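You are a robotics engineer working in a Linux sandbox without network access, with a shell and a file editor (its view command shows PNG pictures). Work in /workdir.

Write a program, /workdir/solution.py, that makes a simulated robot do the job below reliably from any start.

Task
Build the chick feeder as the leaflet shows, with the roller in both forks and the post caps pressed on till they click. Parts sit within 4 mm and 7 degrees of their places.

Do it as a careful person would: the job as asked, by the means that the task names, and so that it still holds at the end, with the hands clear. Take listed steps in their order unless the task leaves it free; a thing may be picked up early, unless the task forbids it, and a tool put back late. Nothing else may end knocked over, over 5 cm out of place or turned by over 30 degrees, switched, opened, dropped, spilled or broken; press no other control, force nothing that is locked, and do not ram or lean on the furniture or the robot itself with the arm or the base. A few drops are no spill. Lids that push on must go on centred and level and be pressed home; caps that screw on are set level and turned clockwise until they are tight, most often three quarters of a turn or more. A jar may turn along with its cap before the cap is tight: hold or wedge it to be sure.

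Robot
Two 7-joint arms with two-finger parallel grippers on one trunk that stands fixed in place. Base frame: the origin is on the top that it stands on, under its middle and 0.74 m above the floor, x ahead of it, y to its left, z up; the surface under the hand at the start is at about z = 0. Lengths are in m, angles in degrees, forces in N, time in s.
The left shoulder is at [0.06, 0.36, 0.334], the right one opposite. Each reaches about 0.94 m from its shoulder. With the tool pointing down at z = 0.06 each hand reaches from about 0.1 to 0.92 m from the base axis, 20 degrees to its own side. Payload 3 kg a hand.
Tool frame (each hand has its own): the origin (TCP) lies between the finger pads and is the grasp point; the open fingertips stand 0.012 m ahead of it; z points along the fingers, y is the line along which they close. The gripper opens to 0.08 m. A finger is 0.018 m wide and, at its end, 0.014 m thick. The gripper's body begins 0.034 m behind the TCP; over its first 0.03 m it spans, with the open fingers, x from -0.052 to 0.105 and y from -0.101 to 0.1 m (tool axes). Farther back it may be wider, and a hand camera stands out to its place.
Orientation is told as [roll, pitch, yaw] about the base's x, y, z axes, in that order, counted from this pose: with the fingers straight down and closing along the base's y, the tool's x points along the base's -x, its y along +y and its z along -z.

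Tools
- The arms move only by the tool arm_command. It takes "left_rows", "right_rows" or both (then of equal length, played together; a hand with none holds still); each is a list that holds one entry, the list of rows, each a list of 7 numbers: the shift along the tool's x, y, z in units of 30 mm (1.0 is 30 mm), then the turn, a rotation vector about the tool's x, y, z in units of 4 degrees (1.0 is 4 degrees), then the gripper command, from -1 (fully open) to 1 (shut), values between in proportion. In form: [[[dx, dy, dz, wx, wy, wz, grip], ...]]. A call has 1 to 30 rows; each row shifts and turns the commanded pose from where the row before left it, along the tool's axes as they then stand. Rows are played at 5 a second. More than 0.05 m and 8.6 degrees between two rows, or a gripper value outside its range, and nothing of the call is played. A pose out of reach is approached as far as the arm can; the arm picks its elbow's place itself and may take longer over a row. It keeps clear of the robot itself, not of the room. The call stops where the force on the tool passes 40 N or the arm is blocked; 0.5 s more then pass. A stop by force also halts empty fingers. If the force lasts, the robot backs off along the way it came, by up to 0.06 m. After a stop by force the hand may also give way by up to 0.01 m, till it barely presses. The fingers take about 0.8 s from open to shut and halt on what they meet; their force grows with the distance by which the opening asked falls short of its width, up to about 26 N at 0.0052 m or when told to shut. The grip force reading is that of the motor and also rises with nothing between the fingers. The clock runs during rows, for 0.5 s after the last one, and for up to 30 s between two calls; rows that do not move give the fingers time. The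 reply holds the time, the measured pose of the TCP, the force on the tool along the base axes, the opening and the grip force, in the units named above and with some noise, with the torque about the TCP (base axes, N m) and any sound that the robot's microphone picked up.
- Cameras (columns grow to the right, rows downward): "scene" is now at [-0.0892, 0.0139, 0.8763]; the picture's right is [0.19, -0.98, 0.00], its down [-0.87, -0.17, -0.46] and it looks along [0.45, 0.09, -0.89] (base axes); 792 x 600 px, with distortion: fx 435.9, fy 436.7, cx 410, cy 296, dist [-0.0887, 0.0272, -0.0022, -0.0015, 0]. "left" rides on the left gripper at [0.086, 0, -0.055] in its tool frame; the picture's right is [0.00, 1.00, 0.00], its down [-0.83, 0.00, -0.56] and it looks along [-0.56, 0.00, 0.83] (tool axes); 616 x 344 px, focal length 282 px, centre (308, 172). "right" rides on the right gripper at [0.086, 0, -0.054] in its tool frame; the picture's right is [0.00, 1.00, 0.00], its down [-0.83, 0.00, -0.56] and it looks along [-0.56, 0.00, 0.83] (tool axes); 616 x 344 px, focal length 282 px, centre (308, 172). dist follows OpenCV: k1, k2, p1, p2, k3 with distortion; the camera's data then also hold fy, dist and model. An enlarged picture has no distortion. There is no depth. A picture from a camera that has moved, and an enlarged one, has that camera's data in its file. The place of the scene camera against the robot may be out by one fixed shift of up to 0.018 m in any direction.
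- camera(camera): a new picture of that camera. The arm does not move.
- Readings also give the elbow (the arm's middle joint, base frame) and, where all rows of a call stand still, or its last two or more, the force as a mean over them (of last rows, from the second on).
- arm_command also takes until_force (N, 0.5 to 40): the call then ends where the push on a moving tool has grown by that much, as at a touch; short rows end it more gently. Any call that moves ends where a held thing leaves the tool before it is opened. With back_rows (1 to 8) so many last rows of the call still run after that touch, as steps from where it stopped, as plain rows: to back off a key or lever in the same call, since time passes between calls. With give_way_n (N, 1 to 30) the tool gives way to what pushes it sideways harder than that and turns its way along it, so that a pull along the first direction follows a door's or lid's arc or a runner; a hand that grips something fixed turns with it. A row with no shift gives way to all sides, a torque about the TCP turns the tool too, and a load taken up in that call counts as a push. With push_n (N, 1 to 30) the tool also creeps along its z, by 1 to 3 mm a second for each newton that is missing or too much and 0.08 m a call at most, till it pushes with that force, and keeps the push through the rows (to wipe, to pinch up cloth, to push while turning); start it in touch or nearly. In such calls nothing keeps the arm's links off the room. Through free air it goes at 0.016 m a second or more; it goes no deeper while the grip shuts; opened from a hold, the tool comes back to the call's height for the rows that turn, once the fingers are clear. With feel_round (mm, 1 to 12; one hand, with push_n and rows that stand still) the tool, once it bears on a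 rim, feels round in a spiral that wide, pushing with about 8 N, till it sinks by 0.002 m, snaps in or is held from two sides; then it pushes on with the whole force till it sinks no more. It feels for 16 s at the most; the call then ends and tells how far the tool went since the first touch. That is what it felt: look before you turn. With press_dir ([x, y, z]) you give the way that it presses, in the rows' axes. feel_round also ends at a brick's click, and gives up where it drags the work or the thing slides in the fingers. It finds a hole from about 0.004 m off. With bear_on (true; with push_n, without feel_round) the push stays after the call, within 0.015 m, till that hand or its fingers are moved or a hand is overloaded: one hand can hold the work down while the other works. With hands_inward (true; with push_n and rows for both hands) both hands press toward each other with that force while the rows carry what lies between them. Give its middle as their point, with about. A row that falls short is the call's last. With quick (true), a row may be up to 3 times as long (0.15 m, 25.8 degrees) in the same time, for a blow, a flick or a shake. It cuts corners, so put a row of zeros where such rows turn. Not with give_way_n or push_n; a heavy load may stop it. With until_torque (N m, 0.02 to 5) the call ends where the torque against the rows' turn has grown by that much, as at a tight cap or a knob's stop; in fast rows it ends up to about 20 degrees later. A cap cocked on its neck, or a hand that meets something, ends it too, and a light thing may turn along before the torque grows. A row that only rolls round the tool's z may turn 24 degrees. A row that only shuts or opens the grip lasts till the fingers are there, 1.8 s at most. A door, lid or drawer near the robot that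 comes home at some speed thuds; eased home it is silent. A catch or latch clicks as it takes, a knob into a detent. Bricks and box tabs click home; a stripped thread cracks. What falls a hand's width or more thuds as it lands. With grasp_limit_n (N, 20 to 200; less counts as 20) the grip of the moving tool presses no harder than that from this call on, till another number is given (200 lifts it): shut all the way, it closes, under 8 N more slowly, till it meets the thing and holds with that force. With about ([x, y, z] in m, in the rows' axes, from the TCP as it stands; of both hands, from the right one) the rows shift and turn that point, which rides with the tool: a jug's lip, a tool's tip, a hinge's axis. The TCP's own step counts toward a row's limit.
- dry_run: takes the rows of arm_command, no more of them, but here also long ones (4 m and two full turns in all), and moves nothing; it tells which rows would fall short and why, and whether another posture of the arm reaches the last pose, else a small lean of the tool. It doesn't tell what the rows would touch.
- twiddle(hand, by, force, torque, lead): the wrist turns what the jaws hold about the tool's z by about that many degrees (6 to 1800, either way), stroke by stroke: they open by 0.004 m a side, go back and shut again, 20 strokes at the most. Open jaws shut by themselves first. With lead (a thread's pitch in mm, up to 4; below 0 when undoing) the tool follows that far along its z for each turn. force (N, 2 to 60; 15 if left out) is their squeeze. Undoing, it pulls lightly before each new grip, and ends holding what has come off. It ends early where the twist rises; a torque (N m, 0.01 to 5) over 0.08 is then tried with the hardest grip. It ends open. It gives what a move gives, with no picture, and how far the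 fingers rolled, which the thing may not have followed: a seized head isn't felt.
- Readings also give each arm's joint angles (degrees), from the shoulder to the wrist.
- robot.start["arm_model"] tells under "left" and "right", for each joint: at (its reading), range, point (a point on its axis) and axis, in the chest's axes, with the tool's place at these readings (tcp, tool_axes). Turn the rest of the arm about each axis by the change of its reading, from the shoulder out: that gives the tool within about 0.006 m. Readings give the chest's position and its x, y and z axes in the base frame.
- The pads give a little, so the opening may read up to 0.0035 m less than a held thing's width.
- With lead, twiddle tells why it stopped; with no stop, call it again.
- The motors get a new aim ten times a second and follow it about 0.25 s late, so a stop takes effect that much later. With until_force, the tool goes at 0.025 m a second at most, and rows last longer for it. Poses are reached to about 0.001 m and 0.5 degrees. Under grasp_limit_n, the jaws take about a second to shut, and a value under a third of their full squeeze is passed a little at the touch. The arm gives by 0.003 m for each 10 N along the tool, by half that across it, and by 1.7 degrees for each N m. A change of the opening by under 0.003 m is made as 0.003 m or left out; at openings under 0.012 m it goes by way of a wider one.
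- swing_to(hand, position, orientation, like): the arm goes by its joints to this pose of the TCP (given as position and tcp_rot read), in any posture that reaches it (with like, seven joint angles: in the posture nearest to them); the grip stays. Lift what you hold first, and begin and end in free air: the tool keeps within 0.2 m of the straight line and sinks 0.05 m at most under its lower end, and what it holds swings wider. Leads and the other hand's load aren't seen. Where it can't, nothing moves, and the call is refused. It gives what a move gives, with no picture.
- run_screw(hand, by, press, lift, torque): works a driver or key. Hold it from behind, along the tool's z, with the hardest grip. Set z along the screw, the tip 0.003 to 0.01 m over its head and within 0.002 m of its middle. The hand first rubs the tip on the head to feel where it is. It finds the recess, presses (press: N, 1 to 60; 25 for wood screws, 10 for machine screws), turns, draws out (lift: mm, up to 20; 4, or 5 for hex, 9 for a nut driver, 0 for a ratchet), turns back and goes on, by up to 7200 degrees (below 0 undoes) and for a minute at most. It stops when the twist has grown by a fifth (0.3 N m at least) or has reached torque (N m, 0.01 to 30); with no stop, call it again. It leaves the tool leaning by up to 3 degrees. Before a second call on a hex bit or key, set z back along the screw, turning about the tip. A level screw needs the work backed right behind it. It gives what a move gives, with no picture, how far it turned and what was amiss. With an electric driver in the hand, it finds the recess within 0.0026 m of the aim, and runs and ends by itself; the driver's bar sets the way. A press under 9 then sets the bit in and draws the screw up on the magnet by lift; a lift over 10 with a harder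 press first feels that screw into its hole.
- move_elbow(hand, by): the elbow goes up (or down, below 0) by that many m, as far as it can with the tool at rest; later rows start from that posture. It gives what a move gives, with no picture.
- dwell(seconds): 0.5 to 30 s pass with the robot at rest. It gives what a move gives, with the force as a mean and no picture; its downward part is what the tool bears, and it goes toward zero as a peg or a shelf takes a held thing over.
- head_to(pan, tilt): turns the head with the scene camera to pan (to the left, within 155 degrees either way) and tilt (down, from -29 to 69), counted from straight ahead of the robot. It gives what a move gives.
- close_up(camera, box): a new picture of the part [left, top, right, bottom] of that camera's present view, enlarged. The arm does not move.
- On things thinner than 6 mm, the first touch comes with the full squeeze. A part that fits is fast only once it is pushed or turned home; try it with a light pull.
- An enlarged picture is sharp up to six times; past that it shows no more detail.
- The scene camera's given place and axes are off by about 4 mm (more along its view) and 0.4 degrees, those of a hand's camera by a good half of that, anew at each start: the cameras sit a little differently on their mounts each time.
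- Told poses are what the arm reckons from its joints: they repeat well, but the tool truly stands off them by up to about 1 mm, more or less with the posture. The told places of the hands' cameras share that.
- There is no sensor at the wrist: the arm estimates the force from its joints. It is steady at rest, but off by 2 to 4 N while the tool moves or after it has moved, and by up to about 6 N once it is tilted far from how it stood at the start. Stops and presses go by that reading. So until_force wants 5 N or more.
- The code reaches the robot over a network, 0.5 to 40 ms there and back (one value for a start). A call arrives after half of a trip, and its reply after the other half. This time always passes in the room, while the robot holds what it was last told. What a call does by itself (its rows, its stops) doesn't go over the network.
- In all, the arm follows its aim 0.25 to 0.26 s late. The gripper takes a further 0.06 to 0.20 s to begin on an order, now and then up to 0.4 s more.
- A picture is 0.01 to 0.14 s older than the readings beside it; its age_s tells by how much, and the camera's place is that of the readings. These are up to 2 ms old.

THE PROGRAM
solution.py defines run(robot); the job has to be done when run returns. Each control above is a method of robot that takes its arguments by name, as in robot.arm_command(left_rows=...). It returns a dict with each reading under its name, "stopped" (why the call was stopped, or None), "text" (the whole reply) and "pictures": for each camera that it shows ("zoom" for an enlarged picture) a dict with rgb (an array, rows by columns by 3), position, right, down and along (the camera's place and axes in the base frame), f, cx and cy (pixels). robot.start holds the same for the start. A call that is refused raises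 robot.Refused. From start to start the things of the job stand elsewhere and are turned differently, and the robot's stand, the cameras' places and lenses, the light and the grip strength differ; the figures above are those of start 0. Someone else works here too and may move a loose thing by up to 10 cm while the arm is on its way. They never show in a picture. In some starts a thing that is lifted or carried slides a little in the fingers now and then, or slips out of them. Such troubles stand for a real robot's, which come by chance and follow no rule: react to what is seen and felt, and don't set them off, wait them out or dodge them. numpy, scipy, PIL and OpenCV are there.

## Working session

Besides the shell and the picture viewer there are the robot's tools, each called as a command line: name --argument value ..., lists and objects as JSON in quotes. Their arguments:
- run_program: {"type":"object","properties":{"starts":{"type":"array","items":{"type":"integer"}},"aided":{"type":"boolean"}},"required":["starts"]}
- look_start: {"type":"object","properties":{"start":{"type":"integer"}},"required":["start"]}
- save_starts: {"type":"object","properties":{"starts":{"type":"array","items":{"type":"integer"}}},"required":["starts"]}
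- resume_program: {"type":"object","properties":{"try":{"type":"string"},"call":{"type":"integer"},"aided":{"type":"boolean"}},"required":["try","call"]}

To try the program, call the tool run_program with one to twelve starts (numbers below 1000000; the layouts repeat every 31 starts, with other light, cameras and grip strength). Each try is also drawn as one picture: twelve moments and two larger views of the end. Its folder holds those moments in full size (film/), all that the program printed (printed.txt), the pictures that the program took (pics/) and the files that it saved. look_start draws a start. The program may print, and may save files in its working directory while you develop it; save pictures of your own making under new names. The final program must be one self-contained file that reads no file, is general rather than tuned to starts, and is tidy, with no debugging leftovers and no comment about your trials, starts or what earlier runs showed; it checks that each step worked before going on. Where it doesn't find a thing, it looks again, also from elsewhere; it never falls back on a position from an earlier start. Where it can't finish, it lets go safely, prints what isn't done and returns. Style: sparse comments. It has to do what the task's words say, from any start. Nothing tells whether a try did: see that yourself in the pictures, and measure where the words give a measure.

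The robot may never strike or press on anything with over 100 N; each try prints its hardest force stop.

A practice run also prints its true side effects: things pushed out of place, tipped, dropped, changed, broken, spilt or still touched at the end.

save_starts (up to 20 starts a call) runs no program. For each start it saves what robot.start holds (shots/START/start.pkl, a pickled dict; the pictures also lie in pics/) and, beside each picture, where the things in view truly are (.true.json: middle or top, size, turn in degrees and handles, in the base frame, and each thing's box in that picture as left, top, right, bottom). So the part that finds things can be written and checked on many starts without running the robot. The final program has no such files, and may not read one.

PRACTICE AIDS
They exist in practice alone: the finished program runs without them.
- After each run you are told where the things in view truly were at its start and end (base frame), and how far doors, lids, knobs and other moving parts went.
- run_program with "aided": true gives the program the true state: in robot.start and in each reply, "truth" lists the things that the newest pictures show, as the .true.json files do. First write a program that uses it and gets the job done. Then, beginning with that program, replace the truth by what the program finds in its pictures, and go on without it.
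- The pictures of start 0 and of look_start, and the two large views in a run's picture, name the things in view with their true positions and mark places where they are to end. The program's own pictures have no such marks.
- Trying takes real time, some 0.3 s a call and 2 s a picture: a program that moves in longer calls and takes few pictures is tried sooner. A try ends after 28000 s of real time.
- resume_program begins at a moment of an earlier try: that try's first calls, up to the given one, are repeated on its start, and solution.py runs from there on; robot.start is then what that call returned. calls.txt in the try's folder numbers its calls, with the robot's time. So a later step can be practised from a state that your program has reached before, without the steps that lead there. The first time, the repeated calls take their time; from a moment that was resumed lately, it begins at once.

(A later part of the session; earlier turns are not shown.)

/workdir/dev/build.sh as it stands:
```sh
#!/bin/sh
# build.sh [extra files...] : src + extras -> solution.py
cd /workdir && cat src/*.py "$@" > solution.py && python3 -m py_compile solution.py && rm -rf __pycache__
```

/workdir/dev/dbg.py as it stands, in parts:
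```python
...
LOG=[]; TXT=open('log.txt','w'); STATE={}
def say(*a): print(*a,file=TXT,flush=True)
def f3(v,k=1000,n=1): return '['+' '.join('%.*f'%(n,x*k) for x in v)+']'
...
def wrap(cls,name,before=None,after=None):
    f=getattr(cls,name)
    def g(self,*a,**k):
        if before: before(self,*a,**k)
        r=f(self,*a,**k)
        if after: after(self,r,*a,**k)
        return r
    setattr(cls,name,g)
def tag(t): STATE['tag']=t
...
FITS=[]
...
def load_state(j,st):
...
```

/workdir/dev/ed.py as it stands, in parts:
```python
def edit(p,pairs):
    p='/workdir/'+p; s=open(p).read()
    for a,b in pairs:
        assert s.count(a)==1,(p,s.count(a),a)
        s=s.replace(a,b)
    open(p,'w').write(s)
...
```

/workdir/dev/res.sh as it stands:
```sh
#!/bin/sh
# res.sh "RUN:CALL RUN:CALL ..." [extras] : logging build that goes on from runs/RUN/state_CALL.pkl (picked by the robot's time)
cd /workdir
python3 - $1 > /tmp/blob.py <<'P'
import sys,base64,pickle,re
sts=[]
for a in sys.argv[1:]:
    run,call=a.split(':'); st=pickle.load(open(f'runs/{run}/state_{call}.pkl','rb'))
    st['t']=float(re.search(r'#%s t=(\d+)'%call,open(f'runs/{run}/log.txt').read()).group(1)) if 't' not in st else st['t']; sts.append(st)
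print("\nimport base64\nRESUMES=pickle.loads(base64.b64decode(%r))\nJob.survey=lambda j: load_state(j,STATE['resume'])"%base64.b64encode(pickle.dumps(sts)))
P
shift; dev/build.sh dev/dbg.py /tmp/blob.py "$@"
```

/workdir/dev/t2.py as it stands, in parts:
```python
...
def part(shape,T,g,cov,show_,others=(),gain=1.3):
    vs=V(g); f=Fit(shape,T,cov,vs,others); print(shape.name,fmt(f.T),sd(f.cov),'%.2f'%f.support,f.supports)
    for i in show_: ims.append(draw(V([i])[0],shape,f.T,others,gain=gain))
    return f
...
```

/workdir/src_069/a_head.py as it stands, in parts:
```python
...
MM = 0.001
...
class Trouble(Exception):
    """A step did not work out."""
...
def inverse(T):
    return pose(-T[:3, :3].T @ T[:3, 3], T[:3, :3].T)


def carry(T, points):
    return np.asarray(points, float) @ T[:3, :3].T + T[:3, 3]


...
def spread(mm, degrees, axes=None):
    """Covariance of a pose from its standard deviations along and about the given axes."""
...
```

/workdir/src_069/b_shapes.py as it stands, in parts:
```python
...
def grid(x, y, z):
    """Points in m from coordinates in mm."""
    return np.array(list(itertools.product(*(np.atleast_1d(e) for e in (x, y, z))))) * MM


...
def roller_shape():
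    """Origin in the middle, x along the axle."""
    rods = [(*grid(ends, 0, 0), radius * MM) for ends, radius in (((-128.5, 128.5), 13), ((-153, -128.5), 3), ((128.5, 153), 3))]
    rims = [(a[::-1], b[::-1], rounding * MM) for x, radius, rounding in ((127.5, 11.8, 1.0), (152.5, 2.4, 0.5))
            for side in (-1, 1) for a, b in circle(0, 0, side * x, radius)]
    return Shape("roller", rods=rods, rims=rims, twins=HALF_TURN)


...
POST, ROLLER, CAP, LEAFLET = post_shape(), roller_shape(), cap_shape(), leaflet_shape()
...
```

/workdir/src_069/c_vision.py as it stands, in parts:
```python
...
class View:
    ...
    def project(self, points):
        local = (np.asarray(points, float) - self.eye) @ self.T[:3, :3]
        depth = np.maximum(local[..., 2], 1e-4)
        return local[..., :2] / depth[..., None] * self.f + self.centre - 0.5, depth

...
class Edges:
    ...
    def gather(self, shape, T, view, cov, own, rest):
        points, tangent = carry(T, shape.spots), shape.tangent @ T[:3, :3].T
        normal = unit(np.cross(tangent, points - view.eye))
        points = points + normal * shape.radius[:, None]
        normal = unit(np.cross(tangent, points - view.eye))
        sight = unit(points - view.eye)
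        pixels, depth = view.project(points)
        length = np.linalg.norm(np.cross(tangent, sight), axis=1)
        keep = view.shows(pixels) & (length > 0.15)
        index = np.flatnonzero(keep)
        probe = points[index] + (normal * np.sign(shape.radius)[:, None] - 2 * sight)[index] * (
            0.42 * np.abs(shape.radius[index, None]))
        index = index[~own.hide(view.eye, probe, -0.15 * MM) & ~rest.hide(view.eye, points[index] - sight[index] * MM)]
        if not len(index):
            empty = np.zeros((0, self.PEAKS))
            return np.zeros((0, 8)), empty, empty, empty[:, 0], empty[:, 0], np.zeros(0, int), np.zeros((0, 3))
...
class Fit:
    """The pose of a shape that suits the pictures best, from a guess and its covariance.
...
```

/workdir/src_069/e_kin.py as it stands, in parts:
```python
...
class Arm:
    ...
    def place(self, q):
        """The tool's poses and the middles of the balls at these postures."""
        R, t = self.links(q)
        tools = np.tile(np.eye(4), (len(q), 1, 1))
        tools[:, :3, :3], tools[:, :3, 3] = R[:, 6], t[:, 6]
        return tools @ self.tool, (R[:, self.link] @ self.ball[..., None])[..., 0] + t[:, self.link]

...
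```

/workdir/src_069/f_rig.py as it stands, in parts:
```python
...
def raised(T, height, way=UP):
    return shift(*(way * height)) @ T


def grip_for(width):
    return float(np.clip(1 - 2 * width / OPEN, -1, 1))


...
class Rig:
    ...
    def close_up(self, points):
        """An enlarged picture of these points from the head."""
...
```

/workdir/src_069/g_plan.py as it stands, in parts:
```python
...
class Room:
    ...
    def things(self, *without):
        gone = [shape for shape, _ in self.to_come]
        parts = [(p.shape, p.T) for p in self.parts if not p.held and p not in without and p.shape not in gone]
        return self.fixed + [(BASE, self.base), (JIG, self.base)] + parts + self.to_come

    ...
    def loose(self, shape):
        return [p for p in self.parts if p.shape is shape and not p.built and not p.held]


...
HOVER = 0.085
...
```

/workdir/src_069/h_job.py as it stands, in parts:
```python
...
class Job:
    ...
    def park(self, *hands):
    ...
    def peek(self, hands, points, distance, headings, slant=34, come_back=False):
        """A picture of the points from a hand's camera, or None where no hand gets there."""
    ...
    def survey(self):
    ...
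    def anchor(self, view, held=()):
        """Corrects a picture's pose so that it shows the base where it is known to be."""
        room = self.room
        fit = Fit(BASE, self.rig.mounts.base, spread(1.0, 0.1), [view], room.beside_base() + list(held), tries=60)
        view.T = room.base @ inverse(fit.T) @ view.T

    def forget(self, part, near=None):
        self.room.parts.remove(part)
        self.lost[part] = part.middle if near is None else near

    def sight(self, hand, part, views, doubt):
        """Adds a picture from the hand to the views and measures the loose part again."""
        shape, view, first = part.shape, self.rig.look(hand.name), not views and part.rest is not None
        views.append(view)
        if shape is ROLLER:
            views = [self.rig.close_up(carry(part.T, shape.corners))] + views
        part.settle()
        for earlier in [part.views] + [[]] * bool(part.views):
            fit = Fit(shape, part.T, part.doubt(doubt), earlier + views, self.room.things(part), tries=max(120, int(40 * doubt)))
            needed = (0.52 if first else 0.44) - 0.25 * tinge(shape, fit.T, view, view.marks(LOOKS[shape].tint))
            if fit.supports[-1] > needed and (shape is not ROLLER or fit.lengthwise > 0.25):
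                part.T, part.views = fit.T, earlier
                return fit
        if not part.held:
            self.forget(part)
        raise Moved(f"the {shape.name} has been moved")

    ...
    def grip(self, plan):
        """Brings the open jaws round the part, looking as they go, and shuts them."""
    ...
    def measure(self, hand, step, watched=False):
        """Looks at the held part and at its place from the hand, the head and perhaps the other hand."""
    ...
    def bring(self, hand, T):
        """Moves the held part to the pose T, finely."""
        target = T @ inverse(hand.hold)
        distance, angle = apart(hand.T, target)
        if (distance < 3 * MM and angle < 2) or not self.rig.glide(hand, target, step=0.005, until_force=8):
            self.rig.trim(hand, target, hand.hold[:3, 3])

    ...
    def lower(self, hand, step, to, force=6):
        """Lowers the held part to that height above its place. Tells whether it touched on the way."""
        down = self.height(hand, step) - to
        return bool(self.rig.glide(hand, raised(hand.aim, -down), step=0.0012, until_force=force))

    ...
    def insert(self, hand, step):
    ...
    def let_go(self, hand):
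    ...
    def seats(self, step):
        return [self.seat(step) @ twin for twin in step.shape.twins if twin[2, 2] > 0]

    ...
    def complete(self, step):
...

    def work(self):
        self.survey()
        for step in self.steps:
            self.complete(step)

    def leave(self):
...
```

```bash
cd /workdir && python3 - <<'P'
import sys; sys.path.insert(0,'dev')
from ed import *
edit('src/b_shapes.py',[
('''    rods = [(*grid(ends, 0, 0), radius * MM) for ends, radius in (((-128.5, 128.5), 13), ((-153, -128.5), 3), ((128.5, 153), 3))]
    rims = [(a[::-1], b[::-1], rounding * MM) for x, radius, rounding in ((127.5, 11.8, 1.0), (152.5, 2.4, 0.5))''',
'''    end = 127.5
    rods = [(*grid(ends, 0, 0), radius * MM) for ends, radius in (((-end, end), 13), ((-153, -end), 3), ((end, 153), 3))]
    rims = [(a[::-1], b[::-1], rounding * MM) for x, radius, rounding in ((end - 1, 11.8, 1.0), (152.5, 2.4, 0.5))''')])
edit('src/c_vision.py',[('''        pixels, depth = view.project(points)
        length =''','''        pixels = view.project(points)[0]
        length =''')])
edit('src/h_job.py',[
('''        if not part.held:
            self.forget(part)
        raise Moved''','''        if not part.held and not part.built:
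            self.forget(part)
        raise Moved'''),
('''    def work(self):
        self.survey()
        for step in self.steps:
            self.complete(step)
''','''    def misfit(self):
        """How far the roller or a cap stands from its place along the axle, as the head sees them."""
        room, steps = self.room, [step for step in self.steps if step.shape in (ROLLER, CAP)]
        self.park(*self.rig.hands)
        view = self.rig.close_up(carry(room.base, grid((-170, 170), (-60, 60), (0, 135))))
        self.anchor(view)
        for step in steps:
            seat, cov = self.seat(step, step.part.T), spread((2.5, 1, 0.3), 0.4, room.base)
            step.part.T = Fit(step.shape, seat, cov, [view], room.things(step.part)).T
        return max(abs((inverse(room.base @ step.place) @ step.part.T)[0, 3]) for step in steps)

    def true_up(self):
        """Eases the roller off the forks and centres it if need be. Freed of it, a leaning post rights itself."""
        step = next(step for step in self.steps if step.shape is ROLLER)
        for _ in range(3):
            step.part.failed = []
            plan = self.misfit() > 2.5 * MM and self.planner.plan(step.part, self.seats(step), HOVER)
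            if not plan:
                return
            self.grip(plan)
            try:
                self.measure(plan.hand, step)
                self.bring(plan.hand, raised(self.seat(step, step.part.T), 1.7 * MM))
                self.lower(plan.hand, step, -MM)
            finally:
                self.let_go(plan.hand)

    def work(self):
        self.survey()
        for step in self.steps:
            self.complete(step)
        self.true_up()
''')])
P
awk 'length>130 {print FILENAME": "FNR": "length}' src/*.py
cat >> dev/dbg.py <<'P'
def _mis(j,r):
    room=j.room; out=[]
    th=STATE.get('truth') or []
    b=[x for e in LOG for x in e['truth'] or [] if x['name']=='feeder base']
    for s in j.steps[-3:]:
        P=room.base@s.place; d=(inverse(P)@s.part.T)[:3,3]; t=''
        xs=[x for x in th if x['name']==('guard roller' if s.shape is ROLLER else 'post cap')]
        if xs and b:
            x=min(xs,key=lambda x:np.linalg.norm(x['centre']-P[:3,3])); t=f3((np.array(x['centre'])-b[-1]['centre'])@room.base[:3,:3]-s.place[:3,3]*(1,1,0),n=1)
        out.append('%s est %s true %s'%(s.shape.name,f3(d),t))
    say('  MISFIT %.1f'%(r*1000),' | '.join(out),'sup',f3([f.support for f in FITS[-3:]],1,2),'len %.2f'%FITS[-3].lengthwise)
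if hasattr(Job,'misfit'): wrap(Job,'misfit',lambda j:tag('misfit'),_mis)
P
cat > dev/force.py <<'P'
_mf=Job.misfit
def _forced(self):
    r=_mf(self); STATE['mf']=STATE.get('mf',0)+1
    return 1.0 if STATE['mf']==1 else r
Job.misfit=_forced
P
grep -n "BASE_HEIGHT" src/*.py | head -3; sed -n 1,60p src/b_shapes.py | grep -n "def grid" -A6; grep -h "PICK cap" runs/077_start281/log.txt runs/069_start236/log.txt; ls runs/069_start236 | grep state | sort -t_ -k2 -n | tail -3; grep FINAL runs/069_start236/log.txt
```

```text
src/d_find.py: 199: 132
src/g_plan.py: 381: 132
src/g_plan.py: 471: 136
src/h_job.py: 184: 138
src/b_shapes.py:80:BASE_HEIGHT = 38 * MM
src/c_vision.py:223:        level = pose((*seen[:2, 3], BASE_HEIGHT)) @ spin(z=np.arctan2(seen[1, 0], seen[0, 0]) / DEG)
src/d_find.py:38:                shift(z=BASE_HEIGHT)),
11:def grid(x, y, z):
12-    """Points in m from coordinates in mm."""
13-    return np.array(list(itertools.product(*(np.atleast_1d(e) for e in (x, y, z))))) * MM
14-
15-
16-def box_edges(solid):
17-    middle, half = solid
#394 t=449 PICK cap left cost 0.6 tool [0.0 0.0 15.0][0.0 -0.0 180.0] part [224.1 -160.9 0.0][0.0 0.0 36.9]
#414 t=468 PICK cap right cost 1.4 tool [0.0 0.0 15.0][0.0 -0.0 90.0] part [524.3 -202.7 0.0][0.0 0.0 -30.2]
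#444 t=503 PICK cap left cost 2.7 tool [0.0 0.0 15.0][0.0 -0.0 -110.0] part [268.2 -94.2 0.0][0.0 0.0 139.2]
#408 t=536 PICK cap left cost 0.5 tool [0.0 0.0 15.0][0.0 -0.0 0.0] part [319.7 -354.8 0.0][0.0 0.0 175.0]
#446 t=583 PICK cap right cost 3.6 tool [0.0 0.0 16.9][-0.0 15.0 90.0] part [315.2 -456.1 0.0][0.0 0.0 -134.9]
state_375.pkl
state_408.pkl
state_446.pkl
FINAL trough 1.4/0 divider 1.4/0 hoop 1.4/3 post 1.5/2 roller 2.2/0 cap 3.2/2
```

```bash
cd /workdir && sed -n 199p src/d_find.py; sed -n '381p;471,472p' src/g_plan.py; sed -n 184p src/h_job.py; tail -8 runs/077_start281/calls.txt; tail -8 runs/069_start236/calls.txt; grep -h FINAL runs/07[167]*/log.txt runs/069*/log.txt | awk '{print $9, $11}' | tr '\n' ';'
```

```text
        if facing and view.shows(view.project(points)[0]).all() and not Solids(view.blockers + others).hide(view.eye, points).any():
        for top in sorted([*np.eye(3), *-np.eye(3)], key=lambda axis: 9 * abs(on_edge @ axis) - 2 * axis[2] - part.T[2, :3] @ axis):
            aim = noise.normal(grown[noise.integers(len(grown))][-1] + noise.random() * (ends[1 - turn_of % 2] - ends[turn_of % 2]) / 2,
                               noise.uniform(4, 20) / weights ** 0.5)
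            view = self.peek(self.rig.hands, spots[best] + grid(0, 0, (0, 10, 20)), 0.3, np.random.default_rng(best).permutation(12) * 30)
500 565.1 s arm_command
501 568.1 s arm_command
502 569.5 s arm_command
503 570.6 s arm_command
504 571.9 s arm_command
505 571.9 s camera
506 574.1 s swing_to
507 574.1 s camera
504 655.0 s arm_command
505 655.7 s arm_command
506 657.1 s arm_command
507 658.2 s arm_command
508 659.6 s arm_command
509 659.6 s camera
510 661.8 s swing_to
511 661.8 s camera
0.5/0 1.0/0;0.5/1 2.2/0;0.5/0 1.0/0;1.1/0 1.0/0;0.5/0 0.0/0;1.5/0 2.2/0;1.1/0 2.2/0;0.5/0 2.0/0;0.5/0 1.0/0;0.5/0 2.2/0;1.1/0 1.0/0;0.5/0 1.0/0;0.5/0 1.0/0;0.5/0 1.0/0;1.1/0 2.2/0;0.5/1 0.0/0;1.1/1 1.0/0;0.5/0 1.0/0;1.1/0 2.8/0;0.5/0 1.0/0;1.5/1 2.2/0;0.5/0 1.0/0;0.5/0 2.0/0;1.1/0 2.0/0;0.5/0 1.0/0;0.5/0 1.0/0;1.5/0 1.0/0;0.5/0 2.2/0;1.1/1 3.0/0;1.1/1 4.0/0;1.1/0 1.4/0;0.5/0 1.0/0;0.5/0 1.0/0;0.5/0 0.0/0;1.5/0 1.4/0;1.1/0 1.4/0;0.5/0 1.0/18;1.5/0 1.0/0;1.1/1 3.0/0;0.5/0 1.0/0;0.5/0 2.0/0;1.1/0 1.0/0;1.1/0 2.2/0;1.5/2 2.2/0;0.5/0 2.0/0;0.5/0 2.0/0;1.5/0 2.2/0;1.1/0 2.2/0;
```

```bash
cd /workdir && python3 - <<'P'
import sys; sys.path.insert(0,'dev')
from ed import *
edit('src/h_job.py',[
('''            view = self.peek(self.rig.hands, spots[best] + grid(0, 0, (0, 10, 20)), 0.3, np.random.default_rng(best).permutation(12) * 30)
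''','''            headings = np.random.default_rng(best).permutation(12) * 30
            view = self.peek(self.rig.hands, spots[best] + grid(0, 0, (0, 10, 20)), 0.3, headings)
'''),
('''        for _ in range(3):
            step.part.failed = []
            plan = self.misfit() > 2.5 * MM and self.planner.plan(step.part, self.seats(step), HOVER)
            if not plan:
                return
''','''        for tries_left in (3, 2, 1, 0):
            misfit, step.part.failed = self.misfit(), []
            plan = misfit > 2.5 * MM and tries_left and self.planner.plan(step.part, self.seats(step), HOVER)
            if not plan:
                break
'''),
('''            finally:
                self.let_go(plan.hand)
''','''            finally:
                self.let_go(plan.hand)
        if misfit > 4 * MM:
            raise Trouble(f"the roller or a cap stands {misfit / MM:.0f} mm from its place")
''')])
edit('src/g_plan.py',[
('''            aim = noise.normal(grown[noise.integers(len(grown))][-1] + noise.random() * (ends[1 - turn_of % 2] - ends[turn_of % 2]) / 2,
                               noise.uniform(4, 20) / weights ** 0.5)
''','''            tip, onward = grown[noise.integers(len(grown))][-1], ends[1 - turn_of % 2] - ends[turn_of % 2]
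            aim = noise.normal(tip + noise.random() * onward / 2, noise.uniform(4, 20) / weights ** 0.5)
''')])
P
cat > dev/endres.py <<'P'
def _end_survey(j):
    load_state(j,STATE['resume'])
    step=j.steps[-1]; part=j.room.loose(CAP)[0]; part.T=j.seat(step); part.built=True; part.rest=None; step.part=part
    for h in j.rig.hands: h.aim=h.T; h.grip=grip_for(h.width)
Job.survey=_end_survey
P
dev/res.sh "077_start281:444 069_start236:446" dev/endres.py
```

```text
(no output)
```

resume_program --try "077_start281" --call 505 --aided true

```text
start 281: the program ran to its end; ended at 629 s after 60 calls; force stops 0; side effects: none; picture: runs/078_start281/film.png
truly, at the start (base frame, m): feed trough middle [0.205, 0.041, 0.02], turned -70.0 degrees; wire hoop middle [0.415, -0.249, 0.052], turned -90.0 degrees; wire hoop middle [0.415, -0.293, 0.052], turned -90.0 degrees; wire hoop middle [0.415, -0.337, 0.052], turned -90.0 degrees; wire hoop middle [0.415, -0.381, 0.052], turned -90.0 degrees; wire hoop middle [0.415, -0.425, 0.052], turned -90.0 degrees; trough divider middle [0.28, -0.25, 0.033], turned -90.0 degrees; forked post middle [0.375, 0.38, 0.076], turned -90.0 degrees; trough divider middle [0.28, -0.3, 0.033], turned -90.0 degrees; forked post middle [0.375, 0.305, 0.076], turned -90.0 degrees; guard roller middle [0.285, 0.372, 0.013], turned 90.0 degrees; post cap middle [0.524, -0.202, 0.009], turned -119.0 degrees; post cap middle [0.224, -0.161, 0.009], turned -144.0 degrees; leaflet middle [0.639, 0.067, 0.133], turned -96.0 degrees; feeder base middle [0.385, -0.01, 0.019], turned -90.0 degrees
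truly, at the end (base frame, m): feed trough middle [0.384, -0.009, 0.051], turned -90.0 degrees; wire hoop middle [0.385, -0.103, 0.064], turned -90.0 degrees; wire hoop middle [0.385, -0.055, 0.064], turned -90.0 degrees; wire hoop middle [0.386, -0.009, 0.064], turned -90.0 degrees; wire hoop middle [0.385, 0.087, 0.064], turned -90.0 degrees; wire hoop middle [0.385, 0.039, 0.064], turned -90.0 degrees; trough divider middle [0.385, -0.032, 0.063], turned -90.0 degrees; forked post middle [0.385, 0.134, 0.087], turned -90.0 degrees; trough divider middle [0.385, 0.015, 0.063], turned -90.0 degrees; forked post middle [0.385, -0.152, 0.087], turned -90.0 degrees; guard roller middle [0.384, -0.008, 0.136], turned 90.0 degrees; post cap middle [0.385, -0.152, 0.16], turned -90.0 degrees; post cap middle [0.385, 0.134, 0.16], turned 180.0 degrees
The feeder is built.
```

```bash
cd /workdir && cut -c1-300 runs/078_start281/log.txt
```

```text
  MISFIT 4.4 roller est [-4.4 -0.0 -0.0] true [4.0 0.0 117.0] | cap est [-3.5 1.2 0.1] true [-0.1 -0.6 140.9] | cap est [-3.1 -2.4 -1.2] true [1.9 0.6 141.1] sup [0.08 0.12 0.19] len 0.31
  sight pic 3 0.71 0.61 [-0.10 -2.36 0.54][-0.02 -0.00 -0.11] err[0.2 -11.1 0.4] tilt 0
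  sight pic 5 0.69 0.64 [0.16 -0.28 1.47][-0.03 -0.01 0.02] err[0.3 -11.4 1.9] tilt 0
  #459 t=584 arm_c r {'until_force': 7} [385.4 -17.5 140.6] F [-0.8, 0.6, 1.1] w 0.0437  
  sight pic 7 0.75 0.70 [0.15 -0.33 3.70][0.14 -0.02 -0.00] err[0.5 -11.8 5.6] tilt 0
  measure pic 8 sup [0.76 0.45] [57 59 59 59 59 59 25 12] dhold [-0.39 -1.02 0.38][0.32 0.05 -0.33] vs seat [1.01 -8.58 6.02][0.41 0.01 -0.49] dbase [-1.08 0.21 0.07] err[1.2 -12.8 6.0] tilt 0
  #466 t=588 arm_c r {'until_force': 8} [385.8 -15.6 145.1] F [-0.1, -0.1, 2.9] w 0.0248 stopped in row 2 (right hand): the force on the tool changed by as much as was asked; the commanded  
  #467 t=589 arm_c r {'until_force': 6} [385.9 -15.4 145.1] F [-0.1, -0.4, 0.6] w 0.0248 stopped in row 3 (right hand): the force on the tool changed by as much as was asked; the commanded  
  lower ->6.2 (entry 36) True
  let go, spring 0.0
  MISFIT 4.1 roller est [-3.1 -0.1 -0.0] true [6.0 0.0 117.0] | cap est [-3.5 1.2 0.1] true [-0.1 -0.5 140.9] | cap est [-4.1 -0.2 -1.3] true [4.9 0.5 141.1] sup [0.09 0.16 0.24] len 0.49
  sight pic 12 0.72 0.72 [-0.14 -2.29 -0.45][-0.02 -0.01 0.30] err[-0.9 -11.6 -0.5] tilt 0
  sight pic 14 0.63 0.63 [-0.14 0.18 0.49][0.04 0.01 -0.01] err[-1.0 -11.4 0.0] tilt 0
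  #483 t=605 arm_c l {'until_force': 7} [384.0 -15.7 138.2] F [-0.6, 0.7, 0.5] w 0.0437  
  sight pic 16 0.75 0.59 [-0.09 0.69 1.41][0.30 0.03 0.14] err[-1.1 -10.8 1.4] tilt 0
  watch 1 t=618
  measure pic 19 sup [0.72 0.03 0.71] [54 46 44 44 46 46 21 15] dhold [-0.76 0.20 0.23][-0.33 0.07 0.27] vs seat [-0.96 -4.34 1.65][0.02 0.11 0.36] dbase [0.07 -0.00 0.00] err[-0.6 -10.6 1.6] tilt 0
  measure pic 19 sup [0.72 0.03 0.71] [54 46 44 44 46 46 21 15] dhold [-0.76 0.20 0.23][-0.33 0.07 0.27] vs seat [-0.96 -4.34 1.65][0.02 0.11 0.36] dbase [0.07 -0.00 0.00] err[-0.6 -10.6 1.6] tilt 0
  #498 t=620 arm_c l {'until_force': 8} [384.7 -12.1 140.9] F [-1.3, -5.9, -0.3] w 0.0248  
  #500 t=622 arm_c l {'until_force': 6} [385.1 -11.6 140.6] F [-0.1, -4.9, -0.5] w 0.0248 stopped in row 3 (left hand): the force on the tool changed by as much as was asked; the commanded p 
  lower ->2.0 (entry 36) True
  let go, spring 0.0
  MISFIT 1.5 roller est [-0.6 0.2 -0.0] true [2.0 1.0 117.0] | cap est [-1.5 0.6 0.1] true [1.0 0.1 141.0] | cap est [0.8 -2.1 -1.2] true [1.0 -0.1 141.0] sup [0.06 0.12 0.09] len 0.08
FINAL trough 1.4/0 divider 2.0/0 hoop 3.0/3 post 1.1/0 roller 2.2/0 cap 1.0/0
END t=629 calls 506 real 67 cpu 7
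```

```bash
cd /workdir && dev/res.sh "077_start281:444" dev/endres.py
```

```text
(no output)
```

resume_program --try "077_start281" --call 505 --aided true

```text
start 281: the program ran to its end; ended at 596 s after 27 calls; force stops 0; side effects: none; picture: runs/079_start281/film.png
truly, at the start (base frame, m): feed trough middle [0.205, 0.041, 0.02], turned -70.0 degrees; wire hoop middle [0.415, -0.249, 0.052], turned -90.0 degrees; wire hoop middle [0.415, -0.293, 0.052], turned -90.0 degrees; wire hoop middle [0.415, -0.337, 0.052], turned -90.0 degrees; wire hoop middle [0.415, -0.381, 0.052], turned -90.0 degrees; wire hoop middle [0.415, -0.425, 0.052], turned -90.0 degrees; trough divider middle [0.28, -0.25, 0.033], turned -90.0 degrees; forked post middle [0.375, 0.38, 0.076], turned -90.0 degrees; trough divider middle [0.28, -0.3, 0.033], turned -90.0 degrees; forked post middle [0.375, 0.305, 0.076], turned -90.0 degrees; guard roller middle [0.285, 0.372, 0.013], turned 90.0 degrees; post cap middle [0.524, -0.202, 0.009], turned -119.0 degrees; post cap middle [0.224, -0.161, 0.009], turned -144.0 degrees; leaflet middle [0.639, 0.067, 0.133], turned -96.0 degrees; feeder base middle [0.385, -0.01, 0.019], turned -90.0 degrees
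truly, at the end (base frame, m): feed trough middle [0.384, -0.01, 0.051], turned -90.0 degrees; wire hoop middle [0.385, -0.104, 0.064], turned -90.0 degrees; wire hoop middle [0.385, -0.056, 0.064], turned -90.0 degrees; wire hoop middle [0.386, -0.01, 0.064], turned -90.0 degrees; wire hoop middle [0.385, 0.086, 0.064], turned -90.0 degrees; wire hoop middle [0.385, 0.038, 0.064], turned -90.0 degrees; trough divider middle [0.385, -0.033, 0.063], turned -90.0 degrees; forked post middle [0.385, 0.133, 0.087], turned -90.0 degrees; trough divider middle [0.385, 0.015, 0.063], turned -90.0 degrees; forked post middle [0.385, -0.153, 0.087], turned -90.0 degrees; guard roller middle [0.385, -0.011, 0.136], turned 90.0 degrees; post cap middle [0.385, -0.153, 0.16], turned -90.0 degrees; post cap middle [0.385, 0.133, 0.16], turned 180.0 degrees
The feeder is built.
```

```bash
cd /workdir && cut -c1-300 runs/079_start281/log.txt
```

```text
  MISFIT 4.5 roller est [4.5 -0.3 0.0] true [4.0 0.0 117.0] | cap est [0.0 -0.4 -0.1] true [0.0 -0.3 141.0] | cap est [2.6 -1.2 -1.3] true [2.0 0.3 141.0] sup [0.75 0.73 0.77] len 0.78
  sight pic 3 0.87 0.80 [-0.71 0.45 0.75][0.04 -0.00 0.14] err[0.5 0.9 1.1] tilt 0
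  sight pic 5 0.72 0.50 [0.27 0.00 -0.21][0.05 -0.02 0.07] err[0.7 0.9 0.9] tilt 0
  #456 t=583 arm_c r {'until_force': 7} [385.6 -5.8 139.7] F [-1.3, 0.4, 1.1] w 0.0437  
  sight pic 7 0.71 0.50 [0.07 0.00 0.11][-0.13 -0.02 0.03] err[0.8 0.9 1.0] tilt 0
  measure pic 8 sup [0.78 0.74] [76 76 76] dhold [-0.27 -0.00 -0.20][-0.10 0.02 -0.11] vs seat [-0.25 4.79 0.58][-0.19 -0.02 0.16] dbase [-0.15 0.13 -0.12] err[0.4 0.9 0.8] tilt 0
  #464 t=588 arm_c r {'until_force': 8} [385.7 -10.2 141.2] F [-1.0, 2.1, 0.1] w 0.0248  
  #465 t=589 arm_c r {'until_force': 6} [386.0 -10.1 139.8] F [-1.7, 1.7, 2.8] w 0.0248  
  lower ->0.3 (entry 36) False
  let go, spring 1.3
  MISFIT 0.4 roller est [-0.4 0.2 -0.0] true [-1.0 0.0 117.0] | cap est [0.3 -0.5 -0.1] true [0.1 -0.3 141.1] | cap est [0.2 -1.1 -1.3] true [0.1 0.3 140.9] sup [0.73 0.74 0.78] len 0.70
FINAL trough 1.0/0 divider 1.0/0 hoop 2.0/3 post 0.5/0 roller 1.0/0 cap 0.0/0
END t=595 calls 471 real 25 cpu 3
```

```bash
cd /workdir && python3 - <<'P'
import sys; sys.path.insert(0,'dev')
from ed import *
edit('src/h_job.py',[
('''            seat, cov = self.seat(step, step.part.T), spread((2.5, 1, 0.3), 0.4, room.base)
            step.part.T = Fit(step.shape, seat, cov, [view], room.things(step.part)).T
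''','''            seat = self.seat(step, step.part.T)
            fit = Fit(step.shape, seat, spread((2.5, 1, 0.3), 0.4, room.base), [view], room.things(step.part))
            if fit.support > 0.4:
                step.part.T = fit.T
''')])
P
dev/build.sh dev/dbg.py dev/force.py
```

```text
(no output)
```

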